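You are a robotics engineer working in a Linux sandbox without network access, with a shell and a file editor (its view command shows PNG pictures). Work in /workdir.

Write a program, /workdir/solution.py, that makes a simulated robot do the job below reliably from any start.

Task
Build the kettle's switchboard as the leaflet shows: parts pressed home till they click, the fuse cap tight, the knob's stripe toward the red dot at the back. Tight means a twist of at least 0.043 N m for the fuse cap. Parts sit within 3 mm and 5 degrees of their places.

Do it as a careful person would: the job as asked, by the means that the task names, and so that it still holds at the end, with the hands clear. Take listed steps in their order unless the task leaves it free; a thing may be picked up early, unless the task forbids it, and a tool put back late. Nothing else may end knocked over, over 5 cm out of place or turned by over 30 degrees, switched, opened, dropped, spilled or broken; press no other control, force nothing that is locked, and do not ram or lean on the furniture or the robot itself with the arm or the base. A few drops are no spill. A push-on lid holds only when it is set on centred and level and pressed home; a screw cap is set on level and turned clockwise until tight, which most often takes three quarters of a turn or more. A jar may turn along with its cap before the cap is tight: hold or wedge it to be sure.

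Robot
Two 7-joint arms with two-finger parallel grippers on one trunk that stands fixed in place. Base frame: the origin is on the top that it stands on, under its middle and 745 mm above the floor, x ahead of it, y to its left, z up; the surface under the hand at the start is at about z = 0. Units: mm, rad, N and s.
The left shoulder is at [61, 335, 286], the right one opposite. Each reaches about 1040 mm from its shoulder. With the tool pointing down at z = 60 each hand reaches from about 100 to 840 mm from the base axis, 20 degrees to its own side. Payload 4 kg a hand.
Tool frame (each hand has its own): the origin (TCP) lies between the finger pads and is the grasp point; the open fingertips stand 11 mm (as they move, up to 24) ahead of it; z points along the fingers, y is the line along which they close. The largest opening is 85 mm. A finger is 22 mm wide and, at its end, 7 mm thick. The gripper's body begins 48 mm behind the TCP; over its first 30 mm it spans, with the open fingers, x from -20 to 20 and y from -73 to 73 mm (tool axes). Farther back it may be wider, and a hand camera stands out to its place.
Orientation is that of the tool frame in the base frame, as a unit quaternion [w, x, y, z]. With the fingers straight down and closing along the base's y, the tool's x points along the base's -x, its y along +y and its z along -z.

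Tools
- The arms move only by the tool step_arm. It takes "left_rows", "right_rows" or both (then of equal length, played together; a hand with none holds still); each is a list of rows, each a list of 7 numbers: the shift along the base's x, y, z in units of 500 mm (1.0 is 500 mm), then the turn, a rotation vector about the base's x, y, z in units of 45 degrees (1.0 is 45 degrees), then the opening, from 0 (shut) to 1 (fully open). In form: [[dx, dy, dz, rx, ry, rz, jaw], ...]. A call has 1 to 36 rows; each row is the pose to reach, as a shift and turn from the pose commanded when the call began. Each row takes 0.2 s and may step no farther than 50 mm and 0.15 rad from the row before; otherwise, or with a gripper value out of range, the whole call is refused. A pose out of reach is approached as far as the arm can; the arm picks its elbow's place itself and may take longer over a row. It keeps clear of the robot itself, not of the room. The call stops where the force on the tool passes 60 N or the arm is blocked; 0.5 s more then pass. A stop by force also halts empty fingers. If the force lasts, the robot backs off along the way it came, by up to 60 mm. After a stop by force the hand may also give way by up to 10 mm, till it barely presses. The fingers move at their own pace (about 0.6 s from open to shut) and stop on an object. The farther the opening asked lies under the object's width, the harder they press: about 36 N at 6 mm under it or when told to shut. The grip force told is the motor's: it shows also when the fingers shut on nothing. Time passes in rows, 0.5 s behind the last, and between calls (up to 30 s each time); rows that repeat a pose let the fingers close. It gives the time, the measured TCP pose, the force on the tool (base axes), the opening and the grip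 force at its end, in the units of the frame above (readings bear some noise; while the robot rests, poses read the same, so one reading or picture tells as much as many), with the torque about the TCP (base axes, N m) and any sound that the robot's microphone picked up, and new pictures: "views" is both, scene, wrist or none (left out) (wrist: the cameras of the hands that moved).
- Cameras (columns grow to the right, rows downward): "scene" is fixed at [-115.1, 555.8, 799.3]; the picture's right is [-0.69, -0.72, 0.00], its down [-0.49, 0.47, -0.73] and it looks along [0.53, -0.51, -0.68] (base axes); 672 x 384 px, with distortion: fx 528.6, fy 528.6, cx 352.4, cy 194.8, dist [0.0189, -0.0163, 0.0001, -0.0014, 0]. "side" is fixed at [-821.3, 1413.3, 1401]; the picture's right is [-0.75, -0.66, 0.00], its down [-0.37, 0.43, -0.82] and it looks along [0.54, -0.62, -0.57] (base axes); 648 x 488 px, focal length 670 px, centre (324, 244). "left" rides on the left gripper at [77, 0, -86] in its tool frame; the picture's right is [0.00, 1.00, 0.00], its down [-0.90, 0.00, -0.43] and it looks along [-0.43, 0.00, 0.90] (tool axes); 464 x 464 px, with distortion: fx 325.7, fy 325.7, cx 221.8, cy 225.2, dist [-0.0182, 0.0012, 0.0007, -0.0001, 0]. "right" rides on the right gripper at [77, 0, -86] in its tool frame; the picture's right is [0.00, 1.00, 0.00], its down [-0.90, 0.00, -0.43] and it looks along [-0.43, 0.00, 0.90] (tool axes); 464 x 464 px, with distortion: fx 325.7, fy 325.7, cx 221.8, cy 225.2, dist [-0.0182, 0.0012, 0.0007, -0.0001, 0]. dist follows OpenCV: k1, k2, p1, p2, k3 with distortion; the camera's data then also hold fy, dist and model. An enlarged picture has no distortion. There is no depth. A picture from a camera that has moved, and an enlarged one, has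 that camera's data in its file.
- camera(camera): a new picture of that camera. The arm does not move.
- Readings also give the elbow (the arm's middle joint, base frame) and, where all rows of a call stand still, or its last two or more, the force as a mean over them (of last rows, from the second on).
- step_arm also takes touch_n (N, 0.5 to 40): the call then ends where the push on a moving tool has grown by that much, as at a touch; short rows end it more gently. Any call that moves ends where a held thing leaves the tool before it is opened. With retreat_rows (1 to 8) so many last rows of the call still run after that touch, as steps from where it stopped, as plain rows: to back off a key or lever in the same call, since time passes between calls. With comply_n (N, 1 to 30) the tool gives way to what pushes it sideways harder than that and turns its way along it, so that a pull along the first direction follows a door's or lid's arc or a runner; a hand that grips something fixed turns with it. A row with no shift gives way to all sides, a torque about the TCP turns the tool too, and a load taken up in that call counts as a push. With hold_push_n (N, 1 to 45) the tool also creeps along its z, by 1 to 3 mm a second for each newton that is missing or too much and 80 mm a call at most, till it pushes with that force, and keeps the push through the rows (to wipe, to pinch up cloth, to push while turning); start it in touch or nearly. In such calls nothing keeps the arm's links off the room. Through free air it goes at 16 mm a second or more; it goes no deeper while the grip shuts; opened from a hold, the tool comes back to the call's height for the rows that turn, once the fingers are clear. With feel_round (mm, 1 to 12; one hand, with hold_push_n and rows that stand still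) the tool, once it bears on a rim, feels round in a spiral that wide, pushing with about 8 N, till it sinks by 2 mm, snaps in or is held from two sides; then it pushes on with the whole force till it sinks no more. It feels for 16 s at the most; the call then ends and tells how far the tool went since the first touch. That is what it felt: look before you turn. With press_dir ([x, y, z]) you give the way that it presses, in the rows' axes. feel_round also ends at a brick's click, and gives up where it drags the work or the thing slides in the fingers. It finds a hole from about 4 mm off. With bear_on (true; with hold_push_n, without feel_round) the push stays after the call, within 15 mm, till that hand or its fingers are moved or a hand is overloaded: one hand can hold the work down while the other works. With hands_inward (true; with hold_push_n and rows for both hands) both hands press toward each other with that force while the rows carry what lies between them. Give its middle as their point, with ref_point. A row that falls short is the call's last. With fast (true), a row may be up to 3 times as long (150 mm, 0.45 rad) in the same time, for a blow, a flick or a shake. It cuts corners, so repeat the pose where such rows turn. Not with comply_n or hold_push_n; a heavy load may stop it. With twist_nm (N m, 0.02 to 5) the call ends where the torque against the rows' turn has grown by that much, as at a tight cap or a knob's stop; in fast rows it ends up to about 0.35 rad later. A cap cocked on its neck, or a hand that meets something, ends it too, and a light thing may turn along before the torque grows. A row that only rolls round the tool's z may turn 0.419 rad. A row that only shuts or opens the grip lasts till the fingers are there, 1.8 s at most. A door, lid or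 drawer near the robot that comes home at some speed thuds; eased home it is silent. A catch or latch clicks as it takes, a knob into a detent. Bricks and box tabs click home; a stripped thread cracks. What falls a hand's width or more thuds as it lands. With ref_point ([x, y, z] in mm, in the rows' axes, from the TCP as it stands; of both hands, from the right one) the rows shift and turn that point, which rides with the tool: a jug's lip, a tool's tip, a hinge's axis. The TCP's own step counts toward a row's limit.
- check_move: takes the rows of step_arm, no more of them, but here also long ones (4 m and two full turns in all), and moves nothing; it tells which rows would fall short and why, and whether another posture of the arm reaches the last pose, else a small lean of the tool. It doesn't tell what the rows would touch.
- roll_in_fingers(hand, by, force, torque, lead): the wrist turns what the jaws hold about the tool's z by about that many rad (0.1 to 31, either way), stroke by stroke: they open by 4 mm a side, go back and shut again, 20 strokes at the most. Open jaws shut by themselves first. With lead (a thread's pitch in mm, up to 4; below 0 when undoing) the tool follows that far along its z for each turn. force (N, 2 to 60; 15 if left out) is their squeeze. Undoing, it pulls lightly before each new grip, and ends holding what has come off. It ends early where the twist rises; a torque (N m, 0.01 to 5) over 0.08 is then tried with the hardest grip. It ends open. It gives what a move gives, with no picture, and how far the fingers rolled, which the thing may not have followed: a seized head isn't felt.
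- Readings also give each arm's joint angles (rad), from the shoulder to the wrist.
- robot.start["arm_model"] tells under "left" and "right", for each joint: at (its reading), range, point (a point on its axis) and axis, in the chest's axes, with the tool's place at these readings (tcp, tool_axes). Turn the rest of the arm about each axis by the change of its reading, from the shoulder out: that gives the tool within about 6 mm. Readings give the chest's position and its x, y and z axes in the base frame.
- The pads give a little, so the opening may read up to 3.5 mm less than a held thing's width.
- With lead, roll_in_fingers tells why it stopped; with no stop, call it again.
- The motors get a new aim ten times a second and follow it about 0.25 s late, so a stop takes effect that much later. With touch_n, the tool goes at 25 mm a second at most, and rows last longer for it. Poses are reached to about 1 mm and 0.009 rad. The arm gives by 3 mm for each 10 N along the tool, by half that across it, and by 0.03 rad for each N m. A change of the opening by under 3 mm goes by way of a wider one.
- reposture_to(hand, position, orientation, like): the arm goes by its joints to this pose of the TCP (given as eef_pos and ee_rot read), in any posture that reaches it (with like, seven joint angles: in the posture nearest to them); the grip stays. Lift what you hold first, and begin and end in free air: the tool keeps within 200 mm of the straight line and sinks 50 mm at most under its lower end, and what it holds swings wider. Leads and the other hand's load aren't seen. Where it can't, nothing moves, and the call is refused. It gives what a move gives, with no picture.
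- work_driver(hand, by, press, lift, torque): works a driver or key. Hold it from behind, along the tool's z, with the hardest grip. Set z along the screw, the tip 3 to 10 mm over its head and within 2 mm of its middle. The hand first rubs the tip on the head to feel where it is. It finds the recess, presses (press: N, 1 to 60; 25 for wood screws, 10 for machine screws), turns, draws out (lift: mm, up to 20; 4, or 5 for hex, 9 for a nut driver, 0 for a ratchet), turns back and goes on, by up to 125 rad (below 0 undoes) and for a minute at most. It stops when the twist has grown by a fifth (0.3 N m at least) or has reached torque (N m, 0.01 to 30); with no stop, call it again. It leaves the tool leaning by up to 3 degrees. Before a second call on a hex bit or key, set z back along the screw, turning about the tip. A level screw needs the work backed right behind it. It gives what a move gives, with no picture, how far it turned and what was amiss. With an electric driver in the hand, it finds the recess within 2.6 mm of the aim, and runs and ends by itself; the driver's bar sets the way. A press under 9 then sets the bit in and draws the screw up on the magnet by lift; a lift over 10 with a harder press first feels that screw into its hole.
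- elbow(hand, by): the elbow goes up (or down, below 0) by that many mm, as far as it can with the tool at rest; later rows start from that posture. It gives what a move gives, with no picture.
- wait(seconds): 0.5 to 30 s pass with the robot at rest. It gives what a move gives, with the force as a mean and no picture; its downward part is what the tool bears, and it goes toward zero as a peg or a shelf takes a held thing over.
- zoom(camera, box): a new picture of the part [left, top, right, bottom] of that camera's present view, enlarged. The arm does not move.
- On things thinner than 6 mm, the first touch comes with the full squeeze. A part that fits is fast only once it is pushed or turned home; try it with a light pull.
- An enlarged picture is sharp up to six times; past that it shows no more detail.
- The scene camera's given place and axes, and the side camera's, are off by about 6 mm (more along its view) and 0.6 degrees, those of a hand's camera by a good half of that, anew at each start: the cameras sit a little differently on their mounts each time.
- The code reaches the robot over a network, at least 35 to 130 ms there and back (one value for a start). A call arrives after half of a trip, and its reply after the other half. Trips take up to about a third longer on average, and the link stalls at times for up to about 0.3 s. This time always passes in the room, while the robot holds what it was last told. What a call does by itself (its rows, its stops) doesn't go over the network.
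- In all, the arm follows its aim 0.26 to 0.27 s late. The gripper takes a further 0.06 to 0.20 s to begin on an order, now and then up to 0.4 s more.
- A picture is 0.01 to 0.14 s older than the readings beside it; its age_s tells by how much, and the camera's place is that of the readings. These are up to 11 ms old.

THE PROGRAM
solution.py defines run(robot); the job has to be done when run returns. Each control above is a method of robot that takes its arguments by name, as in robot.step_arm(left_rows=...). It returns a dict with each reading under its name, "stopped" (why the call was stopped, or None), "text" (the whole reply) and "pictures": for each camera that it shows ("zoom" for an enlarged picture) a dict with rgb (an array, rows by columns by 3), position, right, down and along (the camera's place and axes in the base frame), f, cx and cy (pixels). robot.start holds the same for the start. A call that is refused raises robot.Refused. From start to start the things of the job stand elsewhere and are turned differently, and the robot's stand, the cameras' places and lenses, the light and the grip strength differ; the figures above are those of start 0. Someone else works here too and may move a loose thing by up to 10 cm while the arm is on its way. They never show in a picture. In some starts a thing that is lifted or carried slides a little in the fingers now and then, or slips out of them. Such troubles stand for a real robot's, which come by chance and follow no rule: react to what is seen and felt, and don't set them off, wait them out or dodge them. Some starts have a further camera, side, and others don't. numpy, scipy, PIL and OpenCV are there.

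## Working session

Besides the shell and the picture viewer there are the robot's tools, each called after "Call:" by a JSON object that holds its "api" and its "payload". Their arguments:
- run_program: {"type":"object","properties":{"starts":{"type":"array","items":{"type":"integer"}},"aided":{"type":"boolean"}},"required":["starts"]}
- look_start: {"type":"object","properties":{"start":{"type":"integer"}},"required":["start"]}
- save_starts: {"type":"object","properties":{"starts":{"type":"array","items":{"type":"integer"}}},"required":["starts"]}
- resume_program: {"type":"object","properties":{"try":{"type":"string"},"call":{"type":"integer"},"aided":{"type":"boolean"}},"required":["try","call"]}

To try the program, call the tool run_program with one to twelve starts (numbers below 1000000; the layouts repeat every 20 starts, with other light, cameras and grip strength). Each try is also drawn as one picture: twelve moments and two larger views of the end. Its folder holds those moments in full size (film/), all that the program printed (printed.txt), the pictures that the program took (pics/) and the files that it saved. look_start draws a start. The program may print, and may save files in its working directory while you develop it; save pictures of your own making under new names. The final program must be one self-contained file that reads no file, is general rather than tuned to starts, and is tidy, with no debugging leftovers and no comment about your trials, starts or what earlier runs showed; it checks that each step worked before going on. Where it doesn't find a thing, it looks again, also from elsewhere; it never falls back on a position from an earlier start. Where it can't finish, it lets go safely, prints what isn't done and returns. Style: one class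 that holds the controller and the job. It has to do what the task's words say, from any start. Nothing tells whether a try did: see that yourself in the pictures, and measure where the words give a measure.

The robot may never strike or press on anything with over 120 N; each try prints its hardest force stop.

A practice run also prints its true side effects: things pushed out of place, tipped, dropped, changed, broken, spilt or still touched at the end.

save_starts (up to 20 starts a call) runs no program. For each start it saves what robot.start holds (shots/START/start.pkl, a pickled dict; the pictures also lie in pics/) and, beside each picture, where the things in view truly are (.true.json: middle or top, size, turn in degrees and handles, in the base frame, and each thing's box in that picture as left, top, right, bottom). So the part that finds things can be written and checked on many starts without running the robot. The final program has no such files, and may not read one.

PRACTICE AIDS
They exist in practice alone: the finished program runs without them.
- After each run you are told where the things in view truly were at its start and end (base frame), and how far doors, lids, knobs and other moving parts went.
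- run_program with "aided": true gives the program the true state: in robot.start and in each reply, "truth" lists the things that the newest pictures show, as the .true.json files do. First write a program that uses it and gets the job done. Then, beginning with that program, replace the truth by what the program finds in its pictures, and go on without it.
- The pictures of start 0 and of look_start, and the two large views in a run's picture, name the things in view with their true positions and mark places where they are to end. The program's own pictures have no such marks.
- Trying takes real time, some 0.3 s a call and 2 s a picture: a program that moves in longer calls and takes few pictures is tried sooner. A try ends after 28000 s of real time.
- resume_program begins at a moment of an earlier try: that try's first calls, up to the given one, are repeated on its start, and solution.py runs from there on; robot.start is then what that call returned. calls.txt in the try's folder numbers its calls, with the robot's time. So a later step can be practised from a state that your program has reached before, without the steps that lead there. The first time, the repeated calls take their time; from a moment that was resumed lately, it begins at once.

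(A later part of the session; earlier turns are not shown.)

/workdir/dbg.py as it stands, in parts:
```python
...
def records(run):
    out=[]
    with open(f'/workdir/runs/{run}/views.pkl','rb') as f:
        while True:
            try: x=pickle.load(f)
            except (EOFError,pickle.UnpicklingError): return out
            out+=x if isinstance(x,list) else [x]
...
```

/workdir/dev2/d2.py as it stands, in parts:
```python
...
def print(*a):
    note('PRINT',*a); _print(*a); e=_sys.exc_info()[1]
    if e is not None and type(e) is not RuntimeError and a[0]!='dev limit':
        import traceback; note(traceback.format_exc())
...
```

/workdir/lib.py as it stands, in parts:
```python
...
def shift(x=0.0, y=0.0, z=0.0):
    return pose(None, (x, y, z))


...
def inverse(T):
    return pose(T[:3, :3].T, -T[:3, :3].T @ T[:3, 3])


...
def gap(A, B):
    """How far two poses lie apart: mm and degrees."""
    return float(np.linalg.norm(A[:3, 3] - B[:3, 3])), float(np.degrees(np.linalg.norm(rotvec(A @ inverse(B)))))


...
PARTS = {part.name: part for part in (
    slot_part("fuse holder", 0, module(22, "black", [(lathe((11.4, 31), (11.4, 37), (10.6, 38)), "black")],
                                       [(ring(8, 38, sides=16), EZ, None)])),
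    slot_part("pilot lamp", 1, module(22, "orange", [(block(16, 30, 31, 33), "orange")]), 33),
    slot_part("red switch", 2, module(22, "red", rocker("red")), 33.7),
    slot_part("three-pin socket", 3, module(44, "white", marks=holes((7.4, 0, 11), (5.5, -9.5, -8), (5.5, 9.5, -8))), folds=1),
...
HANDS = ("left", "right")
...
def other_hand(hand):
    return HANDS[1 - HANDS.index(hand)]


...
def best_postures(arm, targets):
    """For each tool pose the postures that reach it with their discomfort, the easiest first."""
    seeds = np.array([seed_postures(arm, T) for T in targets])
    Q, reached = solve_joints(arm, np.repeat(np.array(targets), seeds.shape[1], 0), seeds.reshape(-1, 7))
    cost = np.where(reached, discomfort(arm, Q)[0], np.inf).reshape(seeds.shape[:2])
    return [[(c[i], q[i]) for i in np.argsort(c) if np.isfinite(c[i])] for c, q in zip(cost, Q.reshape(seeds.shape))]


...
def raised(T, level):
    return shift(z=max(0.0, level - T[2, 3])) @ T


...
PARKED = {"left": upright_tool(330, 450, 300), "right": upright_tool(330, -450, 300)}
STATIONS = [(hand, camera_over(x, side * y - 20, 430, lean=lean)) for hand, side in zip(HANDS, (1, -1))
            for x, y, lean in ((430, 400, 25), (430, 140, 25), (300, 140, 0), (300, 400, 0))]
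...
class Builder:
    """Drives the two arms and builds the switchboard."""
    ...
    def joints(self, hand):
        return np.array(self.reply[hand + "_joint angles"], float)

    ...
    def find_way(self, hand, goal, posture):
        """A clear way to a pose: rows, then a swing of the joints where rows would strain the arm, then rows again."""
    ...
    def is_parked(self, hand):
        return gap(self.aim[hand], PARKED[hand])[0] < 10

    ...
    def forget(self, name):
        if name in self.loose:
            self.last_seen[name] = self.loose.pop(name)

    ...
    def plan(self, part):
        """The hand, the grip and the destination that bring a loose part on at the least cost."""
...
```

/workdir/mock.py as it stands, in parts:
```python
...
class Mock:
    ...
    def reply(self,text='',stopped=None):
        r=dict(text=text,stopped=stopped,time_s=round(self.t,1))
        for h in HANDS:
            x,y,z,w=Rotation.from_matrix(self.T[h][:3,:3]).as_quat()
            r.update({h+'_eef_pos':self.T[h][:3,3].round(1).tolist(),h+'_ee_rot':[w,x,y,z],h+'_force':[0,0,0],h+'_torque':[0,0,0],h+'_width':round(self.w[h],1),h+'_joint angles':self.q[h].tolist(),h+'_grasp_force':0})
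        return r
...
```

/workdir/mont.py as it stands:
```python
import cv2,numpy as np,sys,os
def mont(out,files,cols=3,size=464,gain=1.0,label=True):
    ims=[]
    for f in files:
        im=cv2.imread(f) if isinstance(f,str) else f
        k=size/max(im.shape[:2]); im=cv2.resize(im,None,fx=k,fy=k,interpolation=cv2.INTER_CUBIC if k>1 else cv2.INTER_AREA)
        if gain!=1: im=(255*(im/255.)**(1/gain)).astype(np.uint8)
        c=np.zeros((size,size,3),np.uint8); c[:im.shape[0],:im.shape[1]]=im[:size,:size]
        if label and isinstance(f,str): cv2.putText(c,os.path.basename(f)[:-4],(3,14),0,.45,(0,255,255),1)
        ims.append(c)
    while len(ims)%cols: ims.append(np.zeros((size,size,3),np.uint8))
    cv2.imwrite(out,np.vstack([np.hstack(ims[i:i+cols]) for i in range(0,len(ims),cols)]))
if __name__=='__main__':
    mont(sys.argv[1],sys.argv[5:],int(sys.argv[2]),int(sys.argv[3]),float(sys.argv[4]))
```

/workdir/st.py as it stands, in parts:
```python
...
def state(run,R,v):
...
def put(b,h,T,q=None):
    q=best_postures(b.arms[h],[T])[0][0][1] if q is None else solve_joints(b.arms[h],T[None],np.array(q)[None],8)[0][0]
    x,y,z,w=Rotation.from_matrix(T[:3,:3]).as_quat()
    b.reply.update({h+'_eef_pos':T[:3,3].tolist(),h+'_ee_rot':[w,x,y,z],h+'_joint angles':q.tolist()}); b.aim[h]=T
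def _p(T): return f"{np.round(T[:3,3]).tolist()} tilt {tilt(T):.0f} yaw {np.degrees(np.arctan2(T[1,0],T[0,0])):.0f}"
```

```bash
cd /workdir; cat st.py py.sh lg.sh sm.sh; cat /tmp/w1.py; ls /tmp/*.py | wc -l; ls shots; df -h /workdir | tail -1; free -m
```

```text
from dbg import *
import lib,re
def state(run,R,v):
    s=int(run.split('start')[1]); st=pickle.load(open(f'/workdir/shots/{s%20}/start.pkl','rb'))
    b=Builder(SimpleNamespace(start=st,Refused=ValueError))
    l=[x for x in open(f'/workdir/runs/{run}/log.txt') if x.startswith('>> survey')][0]
    P=[shift(*eval(a))@turn(EZ,float(y)) for a,y in re.findall(r'(\[.*?\]) tilt \S+ yaw (\S+)',l)]
    e=R[v]; b.board,b.leaflet=P[0],P[2]; b.case=e['case']; b.loose=dict(e['loose']); b.built=list(e['built'])
    b.reply=dict(st)
    for h in HANDS: put(b,h,PARKED[h])
    return b
def put(b,h,T,q=None):
    q=best_postures(b.arms[h],[T])[0][0][1] if q is None else solve_joints(b.arms[h],T[None],np.array(q)[None],8)[0][0]
    x,y,z,w=Rotation.from_matrix(T[:3,:3]).as_quat()
    b.reply.update({h+'_eef_pos':T[:3,3].tolist(),h+'_ee_rot':[w,x,y,z],h+'_joint angles':q.tolist()}); b.aim[h]=T
def _p(T): return f"{np.round(T[:3,3]).tolist()} tilt {tilt(T):.0f} yaw {np.degrees(np.arctan2(T[1,0],T[0,0])):.0f}"
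cd /workdir; python3 -c "import sys; sys.argv=sys.argv[1:]; sys.path.insert(0,'/workdir'); exec(compile(open(sys.argv[0]).read(),sys.argv[0],'exec'))" "$@"
# usage: lg.sh run from to
sed -e 's/ q=\[[^]]*\]//' -e 's/ M=\[[^]]*\]//' -e 's/cpu=0\.[0-9] //' -e "s/{'touch_n': \([0-9.]*\)}/T\1/" -e 's/move_exactly/mx/' -e 's/step //' -e 's/, /,/g' runs/$1/log.txt | grep -v 'zoom' | awk -v a=$2 -v b=$3 '/^#/{n=substr($1,2)+0} n>=a&&n<=b' | cut -c1-${4:-220}
# usage: sm.sh run part-regex : summary lines while fitting matching parts
awk -v pat="$2" 'BEGIN{n=split("fuse holder,pilot lamp,red switch,three-pin socket,white switch,two-pin socket,timer unit,cover frame,fuse,fuse cap,timer knob,night light,end",P,",");k=1} /^#/{c=$1} {if (P[k] ~ pat && /^>>|PRINT|REFUSED|Error|File/) print c,$0} /fit ====/{k++}' runs/$1/log.txt | grep -v "sight_case True" | sed -e 's/, /,/g' -e 's/>> //' | cut -c1-${3:-170}
from st import *
from st import _p
for run,name in (('022_start5','red switch'),('022_start7','pilot lamp'),('022_start10','fuse holder')):
    R=records(run)
    v=[i for i,e in enumerate(R) if e['who']=='look_at_part' and len(e['built'])==list(PARTS).index(name)][0]
    b=state(run,R,v); part=PARTS[name]; del R
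    p=b.plan(part); h=p.hand
    tool=b.loose[name]@p.grasp
    put(b,h,shift(z=30)@tool,p.first_posture); b.opening[h]=0; b.reply[h+'_width']=p.width
    b.held=SimpleNamespace(hand=h,part=part,T=inverse(p.grasp)); b.forget(name)
    goal=(shift(z=42-part.seat[2,3])@b.case@p.goal.seat if p.goal.seat is not None else shift(z=35)@p.goal.T)@p.grasp
    print(run,h,_p(b.aim[h]),'->',_p(goal),b.joints(h),p.second_posture)
    print(b.find_way(h,goal,p.second_posture) is not None)
    pickle.dump((b.reply,b.aim,b.board,b.case,b.leaflet,b.loose,b.built,b.held.T,name,h,goal,p.second_posture,int(run.split('start')[1])),open(f'/tmp/way_{run}.pkl','wb'))
    solids,by=b.obstacles(),b.bystander(h); sph=b.tool_spheres(h); others=np.vstack([b.trunk_spheres(),by]); arm=b.arms[h]
    for level in (0,130,170,230,300):
        A,B=raised(b.aim[h],level),raised(goal,level)
        for turns in (0,-1,1):
            path=through([b.aim[h],A,B,goal],turns); Q=track(arm,path,b.joints(h))
            print(level,turns,'tool',np.round(clearance(carried(path,sph),solids,others)).astype(int).tolist()[:30], None if Q is None else (alike(arm,Q[-1],p.second_posture),Q[-1].round(1),b.room_for_links(h,Q,solids,by).min().round(),discomfort(arm,Q)[0].max().round(2)))
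41
0
1
10
11
12
13
14
15
16
17
18
19
2
3
4
5
6
7
8
9
/dev/vda        252G  4.5G   77G   6% /
               total        used        free      shared  buff/cache   available
Mem:            3984         344        3284          13         581        3640
Swap:              0           0           0
```

```bash
cd /workdir; cat lib.py; cat dbg.py | head -50; cat > /tmp/w2.py <<'EOF'
from st import *
from st import _p
import time
for s in range(20):
    st=pickle.load(open(f'/workdir/shots/{s}/start.pkl','rb'))
    b=Builder(SimpleNamespace(start=st,Refused=ValueError)); b.reply=dict(st); t=time.time(); out=[]
    for h in HANDS: put(b,h,raised(b.aim[h],330),b.joints(h))
    for h in HANDS*2:
        if b.is_parked(h): continue
        q=best_postures(b.arms[h],[PARKED[h]])[0][0][1]
        w=b.find_way(h,PARKED[h],q); out.append((h,w and len(w[1])))
        if w: put(b,h,PARKED[h],q)
    for i in (1,5,2,6,0,4,3,7):
        h,T=STATIONS[i]; o=other_hand(h)
        for hh,TT in ((o,PARKED[o]),(h,T)):
            if s>1 or gap(b.aim[hh],TT)[0]<10: continue
            q=best_postures(b.arms[hh],[TT])[0][0][1]; w=b.find_way(hh,TT,q); out.append((i,hh[0],w and len(w[1])))
            if w: put(b,hh,TT,q)
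    print(s,out,round(time.time()-t,1))
for run,name in (('022_start5','red switch'),('022_start7','pilot lamp'),('022_start10','fuse holder')):
    R=records(run)
    v=[i for i,e in enumerate(R) if e['who']=='look_at_part' and len(e['built'])==list(PARTS).index(name)][0]
    b=state(run,R,v); part=PARTS[name]; del R; t=time.time()
    p=b.plan(part); h=p.hand; t1=time.time()
    tool=b.loose[name]@p.grasp
    put(b,h,shift(z=30)@tool,p.first_posture); b.opening[h]=0; b.reply[h+'_width']=p.width
    b.held=SimpleNamespace(hand=h,part=part,T=inverse(p.grasp)); b.forget(name)
    goal=(shift(z=42-part.seat[2,3])@b.case@p.goal.seat if p.goal.seat is not None else shift(z=35)@p.goal.T)@p.grasp
    print(run,h,_p(b.aim[h]),'->',_p(goal),b.joints(h).round(1),p.second_posture.round(1))
    w=b.find_way(h,goal,p.second_posture); print(w and [len(x) for x in w],t1-t,time.time()-t1)
EOF
sh py.sh /tmp/w2.py
```

```text
import functools
import itertools
import re
from types import SimpleNamespace

import cv2
import numpy as np
from scipy.optimize import least_squares, linear_sum_assignment
from scipy.spatial import ConvexHull
from scipy.spatial.transform import Rotation

# ---------------------------------------------------------------- poses (4 x 4, mm)

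EX, EY, EZ = np.eye(3)


def unit(v):
    v = np.asarray(v, float)
    return v / (np.linalg.norm(v, axis=-1, keepdims=True) + 1e-12)


def pose(rotation=None, position=(0, 0, 0)):
    T = np.eye(4)
    if rotation is not None:
        T[:3, :3] = rotation
    T[:3, 3] = position
    return T


def shift(x=0.0, y=0.0, z=0.0):
    return pose(None, (x, y, z))


def turn(axis, degrees):
    return pose(Rotation.from_rotvec(unit(axis) * np.radians(degrees)).as_matrix())


def twist(v):
    """The pose for a rotation vector followed by a shift."""
    return pose(cv2.Rodrigues(np.array(v[:3], float))[0], v[3:])


def rotvec(R):
    return Rotation.from_matrix(R[:3, :3]).as_rotvec()


def inverse(T):
    return pose(T[:3, :3].T, -T[:3, :3].T @ T[:3, 3])


def apply(T, points):
    return np.asarray(points, float) @ T[:3, :3].T + T[:3, 3]


def angle_between(a, b):
    return float(np.degrees(np.arccos(np.clip(unit(a) @ unit(b), -1, 1))))


def tilt(T):
    return angle_between(T[:3, 2], EZ)


def about(point, T):
    """The motion T, made about this point."""
    return pose(None, point) @ T @ pose(None, -np.asarray(point))


def spread_directions(count):
    z, a = 1 - (2 * np.arange(count) + 1) / count, 2.39996 * np.arange(count)
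    return np.c_[np.sqrt(1 - z * z) * np.cos(a), np.sqrt(1 - z * z) * np.sin(a), z]


def leaning(source, target):
    """The shortest turn that takes one direction to another."""
    axis = np.cross(source, target)
    return turn(axis if np.linalg.norm(axis) > 1e-9 else EX, angle_between(source, target))


def gap(A, B):
    """How far two poses lie apart: mm and degrees."""
    return float(np.linalg.norm(A[:3, 3] - B[:3, 3])), float(np.degrees(np.linalg.norm(rotvec(A @ inverse(B)))))


# ---------------------------------------------------------------- shapes: convex solids and the marks drawn on them

COLOURS = ("black", "white", "grey", "red", "orange", "green", "steel", "gold", "brown", "mat", "wood", "print", "any")


def block(width, depth, low, high, x=0.0, y=0.0):
    return np.array([(x + i * width / 2, y + k * depth / 2, z) for i in (-1, 1) for k in (-1, 1) for z in (low, high)])


def ring(diameter, z, x=0.0, y=0.0, sides=24):
    a = np.arange(sides) * 2 * np.pi / sides
    return np.c_[x + diameter / 2 * np.cos(a), y + diameter / 2 * np.sin(a), np.full(sides, float(z))]


def lathe(*profile, x=0.0, y=0.0, sides=24):
    """A round solid through the given (diameter, height) pairs."""
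    return np.vstack([ring(diameter, z, x, y, sides) for diameter, z in profile])


def outline(width, depth, z, x=0.0, y=0.0):
    return np.array([(x + i * width / 2, y + k * depth / 2, z) for i, k in ((-1, -1), (1, -1), (1, 1), (-1, 1))])


def planes_of(points):
    equations = ConvexHull(points).equations
    return equations[np.unique(np.round(equations, 5) + 0.0, axis=0, return_index=True)[1]]


def moved_planes(T, plane_sets):
    back = inverse(T)
    return [planes @ back for planes in plane_sets]


def edge_samples(solids, marks, spacing):
    """Rows of place, direction, the normals on either side, length, and 0 / 1 / 2 for a crease, a rounding, a mark."""
    rows = []

    def add(a, b, first, second, kind):
        length = np.linalg.norm(b - a)
        count = max(1, round(length / spacing))
        for t in (np.arange(count) + 0.5) / count:
            rows.append([*(a + t * (b - a)), *((b - a) / length), *first, *second, length / count, kind])

    for points, _ in solids:
        hull = ConvexHull(points)
        for i, (corners, neighbours) in enumerate(zip(hull.simplices, hull.neighbors)):
            for opposite, k in enumerate(neighbours):
                first, second = hull.equations[i, :3], hull.equations[k, :3]
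                if k > i and first @ second < 0.9999:
                    add(*points[np.delete(corners, opposite)], first, second, first @ second > 0.45)
    for points, normal, _ in marks:
        for a, b in zip(points, np.roll(points, -1, axis=0)):
            add(a, b, normal, normal, 2)
    return np.array(rows)


def skin_samples(solids, marks, spacing):
    """Rows of place, normal, area and colour, spread evenly over the surfaces."""
    rows = []
    for points, colour in solids:
        hull = ConvexHull(points)
        a, b, c = points[hull.simplices].transpose(1, 0, 2)
        areas = np.linalg.norm(np.cross(b - a, c - a), axis=1) / 2
        count = max(12, int(areas.sum() / spacing ** 2))
        steps = np.arange(count) + 0.5
        face = np.searchsorted(np.cumsum(areas), steps / count * areas.sum())
        u, v = np.sqrt(steps * 0.7548777 % 1)[:, None], (steps * 0.5698403 % 1)[:, None]
        places = (1 - u) * a[face] + u * (1 - v) * b[face] + u * v * c[face]
        rows.append(np.c_[places, hull.equations[face, :3], np.tile((areas.sum() / count, COLOURS.index(colour)), (count, 1))])
    rows = np.vstack(rows)
    for points, normal, colour in marks:
        if colour:
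            prism = planes_of(np.vstack([points - normal, points + normal]))
            rows[(rows[:, :3] @ prism[:, :3].T + prism[:, 3]).max(1) < 0, 7] = COLOURS.index(colour)
    return rows


def make_shape(solids, marks=(), spacing=1.5):
    """A shape from convex solids (points, colour) and closed marks (points, normal, colour) that lie on them."""
    edges, skin = edge_samples(solids, marks, spacing), skin_samples(solids, marks, 1.8 * spacing)
    corners = np.vstack([points for points, _ in solids])
    return SimpleNamespace(points=edges[:, :3], tangents=edges[:, 3:6], first=edges[:, 6:9], second=edges[:, 9:12],
                           length=edges[:, 12], rounded=edges[:, 13] == 1, mark=edges[:, 13] == 2,
                           skin=skin[:, :3], normals=skin[:, 3:6], area=skin[:, 6], colour=skin[:, 7].astype(int),
                           solids=solids, marks=marks, planes=[planes_of(points) for points, _ in solids],
                           corners=corners[ConvexHull(corners).vertices], middle=(corners.min(0) + corners.max(0)) / 2,
                           size=np.ptp(corners, axis=0), skin_shown=None, edges_shown=None)


def hidden(points, eye, plane_sets, clearance=0.25):
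    """Which points the convex solids hide from the eye."""
    rays = eye - points
    covered = np.zeros(len(points), bool)
    for planes in plane_sets:
        height = points @ planes[:, :3].T + planes[:, 3] + clearance
        slope = rays @ planes[:, :3].T
        t = -height / np.where(np.abs(slope) < 1e-9, 1e-9, slope)
        enter = np.where(slope < 0, t, 0).max(1)
        leave = np.where(slope >= 0, t, 1).min(1)
        covered |= np.maximum(enter, 0) < np.minimum(leave, 1)
    return covered


# ---------------------------------------------------------------- the things of the job
# Each thing's own axes: x along the switchboard, y toward its back, z up.

BOARD_TOP, CASE_TOP = 9.0, 59.0
SLOTS = ((-100.8, 22), (-78.2, 22), (-55.6, 22), (-22.0, 44), (11.6, 22), (45.2, 44), (89.8, 44))
CASE = make_shape([(block(280, 104, -50, -40), "brown"), (block(248, 66, -40, 0), "white")],
                  [(outline(width - 3.4, 34.6, 0, x), EZ, "any") for x, width in SLOTS], spacing=3)
FUSE_STAND, LIGHT_STAND, FRAME_REST = shift(-310, 95), shift(320, 92), shift(0, -85, 10)
BOARD = make_shape([(block(735.6, 295.6, -1, 0), "mat"), (block(28, 28, 0, 12, *FUSE_STAND[:2, 3]), "wood"),
                    (block(48, 40, 0, 18, *LIGHT_STAND[:2, 3]), "any"),
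                    *[(block(12, 70, 0, 10, x, FRAME_REST[1, 3]), "wood") for x in (-80, 80)]], spacing=6)
LEAFLET = make_shape([(np.array([(x, y, z) for x in (-210, 210) for y, z in ((0, 0), (124, 265), (128, 263), (6, 0))]),
                       "print"), (block(420, 189, 0, 1, y=100.5), "print")], spacing=8)
LEAFLET_ROOM = np.array([(x, y, z) for x in (-210, 210) for y, z in ((0, 0), (124, 265), (130, 265), (195, 0))])

ROOM = [block(4000, 4000, -200, -BOARD_TOP), block(740, 300, -BOARD_TOP, 0), block(4000, 200, -BOARD_TOP, 2000, y=545),
        block(200, 4000, -BOARD_TOP, 2000, x=815)]
TABLE_TOP = np.array([(-610, -400), (680, 410)])
UNSEEN_ROOM = [block(4000, 4000, -200, 110), block(600, 4000, 0, 275, x=750), block(200, 4000, 0, 2000, x=835),
               block(4000, 200, 0, 2000, y=-775)]


def module(width, colour, solids=(), marks=()):
    """A flange on a black body with a brass clip at either end."""
    body = np.vstack([block(width - 6.4, 31.6, 0, 0), block(width - 4, 34, 1.2, 20.15)])
    clips = [(np.array([(x, side * 17.0, z) for x, z in ((-3.1, 3), (3.1, 3), (3.1, 12), (-3.1, 12))]), side * EY, "any")
             for side in (-1, 1)]
    return make_shape([(body, "black"), (block(width - 0.3, 39.7, 20.15, 30.85), colour), *solids], [*clips, *marks])


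def rocker(colour):
    return [(np.vstack([block(17, 0, 31, 32.4), block(17, 0, 31, 34, y=y)]), colour) for y in (-16, 16)]


def holes(*places):
    return [(ring(diameter, 31, x, y, 16), EZ, "any") for diameter, x, y in places]


def dial():
    ticks = [(apply(turn(EZ, angle), outline(0.6, 3.1, 31, 0, 16)), EZ, None) for angle in range(30, 360, 30)]
    return [(ring(5, 31, 0, 16.6, 12), EZ, "red"), *ticks]


def rounded_box(width, depth, low, high, radius):
    inset = [(0, 1, 1), (1, 0, 1), (1, 1, 0), (0.3, 0.3, 1), (0.3, 1, 0.3), (1, 0.3, 0.3)]
    return np.vstack([block(width - 2 * radius * i, depth - 2 * radius * k, low + radius * n, high - radius * n)
                      for i, k, n in inset])


def make_part(name, shape, seat, band, entry, release, press, folds=2, is_round=False, stand=None):
    """
    seat: its place in the case's axes; band: the heights between which it is gripped;
    entry, release: how far over its seat it meets its guide, and where it is let go;
    press: the opening and height of the fingertips that press it home, and their force;
    folds: how many turns of it fit (0: any); stand: its holder in the board's axes, if it cannot stand alone.
    """
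    return SimpleNamespace(name=name, shape=shape, seat=seat, band=band, entry=entry, release=release, press=press,
                           folds=folds, is_round=is_round, stand=stand, clicks=press[2] > 10)


def slot_part(name, slot, shape, top=31.0, folds=2):
    return make_part(name, shape, shift(SLOTS[slot][0], 0, -20), (20, 31), 20, 10, (22, top, 25), folds)


PARTS = {part.name: part for part in (
    slot_part("fuse holder", 0, module(22, "black", [(lathe((11.4, 31), (11.4, 37), (10.6, 38)), "black")],
                                       [(ring(8, 38, sides=16), EZ, None)])),
    slot_part("pilot lamp", 1, module(22, "orange", [(block(16, 30, 31, 33), "orange")]), 33),
    slot_part("red switch", 2, module(22, "red", rocker("red")), 33.7),
    slot_part("three-pin socket", 3, module(44, "white", marks=holes((7.4, 0, 11), (5.5, -9.5, -8), (5.5, 9.5, -8))), folds=1),
    slot_part("white switch", 4, module(22, "white", rocker("white")), 33.7),
    slot_part("two-pin socket", 5, module(44, "grey", marks=holes((5.9, -9.5, 0), (5.9, 9.5, 0)))),
    slot_part("timer unit", 6, module(44, "white", [(lathe((6, 31), (6, 40.5), (4, 42), sides=12), "steel")], dial()), folds=1),
    make_part("cover frame", make_shape([*[(block(246, 9.4, 0, 9, y=y), "gold") for y in (-25.3, 25.3)],
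                                         *[(block(10.4, 41.2, 0, 9, x=x), "gold") for x in (-117.8, 117.8)]], spacing=3),
              shift(), (0, 9), 11, 3, (45, 9, 30)),
    make_part("fuse", make_shape([(lathe((6, low), (6, high), sides=16), colour)
                                  for low, high, colour in ((6, 29, "any"), (0, 6, "steel"), (29, 35, "steel"))], spacing=1),
              shift(SLOTS[0][0], 0, -6.7), (0, 35), 24.7, 6, (0, 35, 4), 0, True, FUSE_STAND),
    make_part("fuse cap", make_shape([(lathe((19.6, 0), (19.3, 21)), "black")], [(ring(12.6, 0), -EZ, None)]),
              shift(SLOTS[0][0], 0, 11), (0, 21), 7.5, 2.5, (0, 21, 4), 0, True),
    make_part("timer knob", make_shape([(lathe((25.3, 0), (23.5, 17)), "black")],
                                       [(outline(2.6, 11, 17.8, 0, 5.6), EZ, "white"), (ring(6.4, 0, sides=12), -EZ, None)]),
              shift(SLOTS[6][0], 0, 11.3), (0, 17), 10.7, 3, (0, 17, 18), 1, True),
    make_part("night light", make_shape([(rounded_box(38, 34, 16, 38, 3), "green"),
                                         (lathe((27, 38), (26, 42), (21.5, 46), (12, 49), (3, 50)), "white"),
                                         *[(lathe((2.4, 0), (4.2, 2), (4.2, 16), x=x, sides=8), "any") for x in (-9.5, 9.5)]]),
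              shift(SLOTS[5][0], 0, -5), (18, 36), 16, 7, (0, 50, 40), stand=LIGHT_STAND @ shift(z=1)))}
FRAME, FUSE, CAP, KNOB = map(PARTS.get, ("cover frame", "fuse", "fuse cap", "timer knob"))
STRIPE = make_shape([(block(2.6, 11, 17.7, 17.8, y=5.6), "white")], spacing=0.7)


def seats(part):
    """All the turns of a part's seat that are as good as one another."""
    return [part.seat @ turn(EZ, angle) for angle in range(0, 360, 360 // (part.folds or 12))]


def misturn(part, T):
    """By how many degrees a part at T, in the case's axes, is turned from the nearest way that it should sit."""
    return part.folds and (np.degrees(np.arctan2(T[1, 0], T[0, 0])) + 180 / part.folds) % (360 / part.folds) - 180 / part.folds


@functools.cache
def assembly(*names):
    """The case with these parts in their places, as one shape."""
    solids, marks = list(CASE.solids), list(CASE.marks)
    for part in map(PARTS.get, names):
        solids += [(apply(part.seat, points), colour) for points, colour in part.shape.solids
                   if apply(part.seat, points)[:, 2].max() > 0.5]
        marks += [(apply(part.seat, points), normal, colour) for points, normal, colour in part.shape.marks
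                  if normal[2] > 0.5]
    return make_shape(solids, marks, spacing=3)


# ---------------------------------------------------------------- pictures

def make_view(picture, hand, tcp, mount, pixels=None):
    """A hand camera's picture, reduced to so many pixels across, with the tool's pose and the camera's."""
    u, _, vt = np.linalg.svd(np.c_[picture["right"], picture["down"], picture["along"]])
    tool = pose(u @ vt @ CAMERA_IN_TOOL[:3, :3].T, tcp)
    tone = np.array(picture["rgb"], np.float32)
    scale = min(1.0, (pixels or np.inf) / tone.shape[1])
    tone = cv2.GaussianBlur(cv2.resize(tone, None, fx=scale, fy=scale, interpolation=cv2.INTER_AREA), (0, 0), 0.8)
    return SimpleNamespace(tone=tone, hand=hand, tool=tool, T=tool @ mount, f=scale * float(picture["f"]),
                           centre=scale * (np.array([picture["cx"], picture["cy"]]) + 0.5) - 0.5,
                           size=np.array(tone.shape[1::-1]), robot_depth=np.full(tone.shape[:2], 1e4, np.float32))
< truncated lines 313-1699 >
...iews, (2.5, 1.5, 1, 0.7, 0.5), LEVEL, screens)
        if support < 0.4:
            case, support = best_fit(shape, [case, *around(self.case, 4)], views, (6, 4, 2.5, 1.5, 1, 0.5), LEVEL, screens)
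        if support > 0.25:
            self.case = case
        return support > 0.25

    def let_go(self):
        """Open the fingers a little and note where the part was left."""
        held, self.held = self.held, None
        self.loose[held.part.name] = self.measured(held.hand) @ held.T
        self.grip(held.hand, held.width + SPARE)

    def back_off(self, hand):
        self.move(hand, self.aim[hand] @ shift(z=-BACK_OFF), stride=12)

    def put_down(self, place, posture=None):
        """Set the held part down in a pose."""
        held = self.held
        self.carry(shift(z=35) @ place, posture)
        self.sight_held([self.look(held.hand, apply(shift(z=35) @ place, held.part.shape.middle), 1.6 * held.part.shape.size.max())])
        self.move(held.hand, shift(z=20) @ place @ inverse(held.T), stride=10)
        self.feel_way(held.hand, shift(z=-1.5) @ place @ inverse(held.T), force=4)
        self.check_hold()
        self.let_go()
        self.back_off(held.hand)

    def recover(self):
        """After a mishap: set down what is held and lift the hands clear."""
        if self.held:
            hand, part = self.held.hand, self.held.part
            T = self.measured(hand) @ self.held.T
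            self.move(hand, shift(z=float(np.clip(CASE_TOP + 45 - T[2, 3], 0, 60))) @ self.aim[hand], stride=8)
            turned = T if tilt(T) > 25 else leaning(T[:3, 2], EZ) @ T
            places = [self.board @ FRAME_REST @ seat for seat in seats(FRAME)] if part is FRAME else [
                set_on(part, spot, turned) for spot in self.free_spots(part, T[:3, 3])]
            for place in sorted(places, key=lambda place: round(gap(place, T)[1] / 90)):
                try:
                    if self.held and self.travel(hand, shift(z=30) @ place @ inverse(self.held.T)):
                        self.check_hold()
                        self.feel_way(hand, shift(z=-6) @ place @ inverse(self.held.T), force=4, slow=24)
                        self.let_go()
                except RuntimeError:
                    break
            if self.held:
                self.feel_way(hand, shift(z=-self.aim[hand][2, 3]) @ self.aim[hand], force=4, slow=0)
                self.let_go()
            self.forget(part.name)
        for hand in HANDS:
            if self.aim[hand][2, 3] < 125:
                self.back_off(hand)

    # ------------------------------------------------------------ fitting

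    def insert(self, plan):
        """Bring the held part into its guide and leave it there."""
        held, part, hand = self.held, plan.part, plan.hand

        def over(height):
            return shift(z=height) @ self.case @ plan.goal.seat @ inverse(held.T)

        def height():
            return (self.measured(hand) @ held.T - self.case @ part.seat)[2, 3]

        def sight(close):
            self.check_hold()
            views = [self.look(hand)]
            if close:
                for end in (-95, 0, 95) if part is FRAME else (0,):
                    point = apply(self.measured(hand) @ held.T, part.shape.middle + end * EX)
                    if in_picture(views[0], project(views[0], point)[0], -40):
                        views.append(self.look(hand, point, 80))
            self.sight_held(views[-1:] if part is not FRAME else views)
            if not self.sight_case(views):
                self.recover()
                self.find_case()
                raise RuntimeError("the case was not where it had been")

        hover = 42 - part.seat[2, 3]
        self.carry(shift(z=hover) @ self.case @ plan.goal.seat, plan.second_posture)
        sight(False)
        self.move(hand, over(hover - 3), stride=10)
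        self.feel_way(hand, over(part.entry + 4), slow=0)
        for nudge in ((0, 0), (0, 0), (0, 0), (1, 0), (-1, 0), (0, 1), (0, -1)):
            sight(True)
            aside = shift(*self.case[:3, :2] @ nudge * (0.6 if part is FRAME else 1.2))
            self.move(hand, aside @ over(part.entry + 2.5), stride=3)
            self.feel_way(hand, aside @ over(part.release), force=5, slow=30)
            self.check_hold()
            if height() < part.entry - 2.5:
                if height() > part.release + 1.5:
                    self.move(hand, shift(z=part.release - height()) @ self.aim[hand], stride=1.5)
                self.let_go()
                return
            if abs(height() - part.entry) < 2.5:
                held.T = inverse(self.measured(hand)) @ shift(z=part.entry - height()) @ self.measured(hand) @ held.T
                held.sure = True
            self.move(hand, shift(z=part.entry + 4 - height()) @ self.aim[hand], stride=3)
        raise RuntimeError("it does not enter its place")

    def stand_over(self, part, height, opening):
        """Bring a hand upright over a part's seat, its fingertips at this height of the part; gives the hand and its pose."""
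        tools = [self.case @ part.seat @ turn(EZ, angle) @ shift(z=height + tip_depth(opening)) @ DOWN
                 for angle in range(0, 360, 30 if part.is_round else 180)]
        hand, tool = min(itertools.product(HANDS, tools), key=lambda way: sum(gap(self.aim[way[0]], way[1])))
        away, turned = gap(self.aim[hand], tool)
        if away < 60 and turned < 30:
            self.move(hand, raised(self.aim[hand], tool[2, 3]), stride=8)
            self.opening[hand] = opening
            self.move(hand, tool, stride=15, rest=1)
            return hand, tool
        for hand in HANDS:
            if self.aim[hand][2, 3] < 160:
                self.back_off(hand)
        solids = self.obstacles()
        ways = [(self.reach(hand, shift(z=10) @ tool, solids), hand, tool) for hand in HANDS for tool in tools[::1 + 2 * part.is_round]]
        for (posture, _), hand, tool in sorted(ways, key=lambda way: way[0][1] + 0.3 * self.is_parked(way[1])):
            self.opening[hand] = opening
            if posture is not None and self.go(hand, shift(z=25) @ tool, posture) and self.move(hand, tool, stride=12):
                return hand, tool
        raise RuntimeError("no hand gets over its place")

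    def press(self, part, heard):
        """Press a part that sits in its guide home with the fingertips, which also feel its height; gives the hand."""
        opening, top, force = part.press
        lead = min(part.entry, part.release + 6) + 3
        hand, tool = self.stand_over(part, top + lead, opening)
        for push in (force, min(1.5 * force, 40)):
            overrun = max(4, push / 3.3)
            self.feel_way(hand, shift(z=-lead - overrun) @ tool, force=push, slow=lead / 2 + overrun)
            proud = self.measured(hand)[2, 3] - tool[2, 3] + lead
            self.move(hand, tool, stride=8)
            clicked = [sound for sound in self.sounds[heard:] if sound in ("snap", "click", "pop")][-1:] not in ([], ["pop"])
            if abs(proud) < 1.6 and (clicked or not part.clicks):
                return hand
        if abs(proud) < 1.6:
            print(f"The {part.name} sits at its depth, but no click was heard.")
            return hand
        self.forget(part.name)
        raise RuntimeError("it does not go home")

    def screw(self, part):
        """Turn the cap that sits on its neck till it is tight."""
        lead = part.band[1] + part.entry - 8
        hand, tool = self.stand_over(part, 11 + lead, part.shape.size[0] + 12)
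        if not self.feel_way(hand, shift(z=-lead) @ tool):
            self.forget(part.name)
            raise RuntimeError("the fingers met something")
        for _ in range(3):
            self.order("roll_in_fingers", hand=hand, by=16, force=15, torque=0.12, lead=1.5)
            self.aim[hand], self.opening[hand] = self.measured(hand), self.width(hand)
            if "twist" in (self.reply["stopped"] or ""):
                return
        self.forget(part.name)
        raise RuntimeError("it does not get tight")

    def turn_straight(self, part):
        """Turn the knob on its shaft till its stripe points the right way."""
        T, width = self.loose[part.name], part.shape.size[0]
        lead = part.band[1] - 4
        hand, tool = self.stand_over(part, (T - self.case @ part.seat)[2, 3] + 8 + lead, width + 10)
        tool = shift(z=-lead) @ tool
        if self.feel_way(hand, tool):
            self.grip(hand, width - 4)
            self.move(hand, tool @ turn(EZ, misturn(part, inverse(self.case) @ T)), twist_nm=0.15)
            self.grip(hand, width + 10)

    def in_guide(self, part):
        T = inverse(self.case) @ self.loose[part.name]
        offset = (T - part.seat)[:3, 3]
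        return (np.linalg.norm(offset[:2]) < 3.5 and offset[2] < part.entry - 1 and tilt(T) < 10
                and (part.is_round or abs(misturn(part, T)) < 30))

    def advance(self, part, heard):
        """Take the next step with a part; True once it is in its place."""
        if part.name not in self.loose:
            self.search(part)
        if not self.in_guide(part):
            plan = self.plan(part)
            if not self.pick(plan):
                return False
            if plan.goal.seat is None:
                self.put_down(plan.goal.T, plan.second_posture)
                return False
            self.insert(plan)
        if part.name == "fuse cap":
            self.screw(part)
        elif part.is_round and abs(misturn(part, inverse(self.case) @ self.loose[part.name])) > 3:
            self.turn_straight(part)
        return self.confirm(self.press(part, heard), part)

    def confirm(self, hand, part):
        """See whether a part sits in its place, the right way round."""
        self.forget(part.name)
        self.move(hand, shift(z=15) @ self.aim[hand], stride=15)
        self.sight_case([self.look(hand)])
        seat, scene = self.case @ part.seat, surroundings(self.things())
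        views = [self.look(hand, apply(seat, part.shape.middle), 1.3 * part.shape.size.max() + 30)]
        guesses = [T for T in lookalikes(part, seat) if tilt(T) < 1][:None if part.folds == 1 else 1]
        found = best_of(judge(part, fit_pose(part.shape, T, views, (2, 1.5, 1, 0.7), LEVEL, scene.screens), views, scene)
                        for T in guesses)
        self.last_fit = found
        if not found.plausible or gap(found.T, seat)[0] > 2.5:
            raise RuntimeError("it is not seen in its place")
        if abs(misturn(part, inverse(self.case) @ found.T)) > 3.5:
            self.loose[part.name] = found.T
            return False
        self.built.append(part.name)
        return True

    def fit(self, part):
        heard, self.failures = len(self.sounds), []
        for _ in range(12):
            try:
                if self.advance(part, heard):
                    return
            except (RuntimeError, self.robot.Refused) as trouble:
                print(f"Trouble with the {part.name}: {trouble}.")
                self.recover()
        raise RuntimeError(f"the {part.name} could not be fitted")

    def build(self):
        try:
            self.survey()
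            for part in PARTS.values():
                self.fit(part)
            print("The switchboard is built.")
        except (RuntimeError, self.robot.Refused) as trouble:
            print(f"Stopped: {trouble}. Not done: {', '.join(name for name in PARTS if name not in self.built)}.")
        self.recover()
        for hand in HANDS * 2:
            self.park(hand)


def run(robot):
    Builder(robot).build()
import sys,pickle,glob,time
src=''.join(open(f).read()+'\n\n' for f in sorted(glob.glob('/workdir/src/[a-x]*.py')))+''.join(open(f).read() for f in sorted(glob.glob('/workdir/src/y*.py')))
open('/workdir/lib.py','w').write(src)
sys.path.insert(0,'/workdir')
from lib import *
from mont import mont
np.set_printoptions(precision=3,suppress=True,linewidth=170)
def overlay(view,items,k=2,gain=1.3,label=None):
    im=cv2.resize((255*(view.tone[:,:,::-1]/255.)**(1/gain)).astype(np.uint8),None,fx=k,fy=k,interpolation=cv2.INTER_CUBIC)
    for shape,T in items:
        idx,rim=seen_edges(shape,T,view)
        uv,_=project(view,apply(T,shape.points[idx]))
        for p in uv: cv2.circle(im,(int(((p[0]+.5)*k-.5)*16),int(((p[1]+.5)*k-.5)*16)),int(8*k+8),(255,0,255),-1,cv2.LINE_AA,4)
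    if label: cv2.putText(im,label,(4,int(28*k)),0,.9*k,(0,255,255),int(2*k))
    return im
def records(run):
    out=[]
    with open(f'/workdir/runs/{run}/views.pkl','rb') as f:
        while True:
            try: x=pickle.load(f)
            except (EOFError,pickle.UnpicklingError): return out
            out+=x if isinstance(x,list) else [x]
def view_of(e,mount=None,pixels=None):
    v=make_view(e['pic'],e['hand'],e['tcp'],e['mount'] if mount is None else mount[e['hand']],pixels or e.get('pixels'))
    v.robot_depth=cv2.resize(e['depth'],tuple(v.size.tolist()),interpolation=cv2.INTER_NEAREST).astype(np.float32); v.e=e
    return v
def truths(R):
    d={}
    for e in R:
        for t in e['truth'] or []: d.setdefault(t['name'],t)
    return d
DATA=[22,24,27,28,30,31,32,33,34,35,37,39]
0 [('left', 0), ('right', 0), (1, 'l', 0), (5, 'l', 0), (5, 'r', 0), (2, 'r', 0), (2, 'l', 0), (6, 'l', 0), (6, 'r', 0), (0, 'r', 0), (0, 'l', 0), (4, 'l', 0), (4, 'r', 0), (3, 'r', 0), (3, 'l', 0), (7, 'l', 0), (7, 'r', 0)] 4.7
1 [('left', 0), ('right', 0), (1, 'l', 0), (5, 'l', 0), (5, 'r', 0), (2, 'r', 0), (2, 'l', 0), (6, 'l', 0), (6, 'r', 0), (0, 'r', 0), (0, 'l', 0), (4, 'l', 0), (4, 'r', 0), (3, 'r', 0), (3, 'l', 0), (7, 'l', 0), (7, 'r', 0)] 4.9
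2 [('left', 0), ('right', 0)] 1.0
3 [('left', 0), ('right', 0)] 1.1
4 [('left', 0), ('right', 0)] 1.2
5 [('left', 0), ('right', 0)] 1.5
6 [('left', 0), ('right', 0)] 1.0
7 [('left', 0), ('right', 0)] 1.2
8 [('left', 0), ('right', 0)] 1.1
9 [('left', 0), ('right', 0)] 1.0
10 [('left', 1), ('right', 0)] 2.5
11 [('left', 0), ('right', 0)] 1.2
12 [('left', 0), ('right', 0)] 0.9
13 [('left', 0), ('right', 0)] 1.2
14 [('left', 0), ('right', 0)] 1.2
15 [('left', 0), ('right', 0)] 1.4
16 [('left', 0), ('right', 0)] 1.3
17 [('left', 0), ('right', 0)] 1.0
18 [('left', 0), ('right', 0)] 1.1
19 [('left', 0), ('right', 0)] 1.0
022_start5 left [301.0, -286.0, 80.0] tilt 180 yaw -109 -> [331.0, -61.0, 142.0] tilt 180 yaw -90 [ 1.2  1.1 -0.   0.9  0.   1.2  0.7] [ 0.9  0.6 -0.1  1.7  0.   0.9  0.6]
[8, 0, 0] 5.161540508270264 0.23233342170715332
022_start7 left [339.0, -301.0, 80.0] tilt 180 yaw -65 -> [380.0, 111.0, 142.0] tilt 180 yaw -90 [ 1.1  1.1 -0.   0.6  0.   1.3 -0. ] [ 0.6  0.4 -0.   2.   0.   0.8  1. ]
[12, 0, 0] 7.5396811962127686 0.5375523567199707
022_start10 left [507.0, 83.0, 64.0] tilt 128 yaw 55 -> [272.0, 339.0, 60.0] tilt 135 yaw 90 [-0.   0.9 -0.   2.  -1.6  0.8  0.2] [ 0.7  0.8 -0.2  2.3 -2.4 -0.9 -0. ]
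[8, 2, 8] 5.743116140365601 13.995978116989136
```

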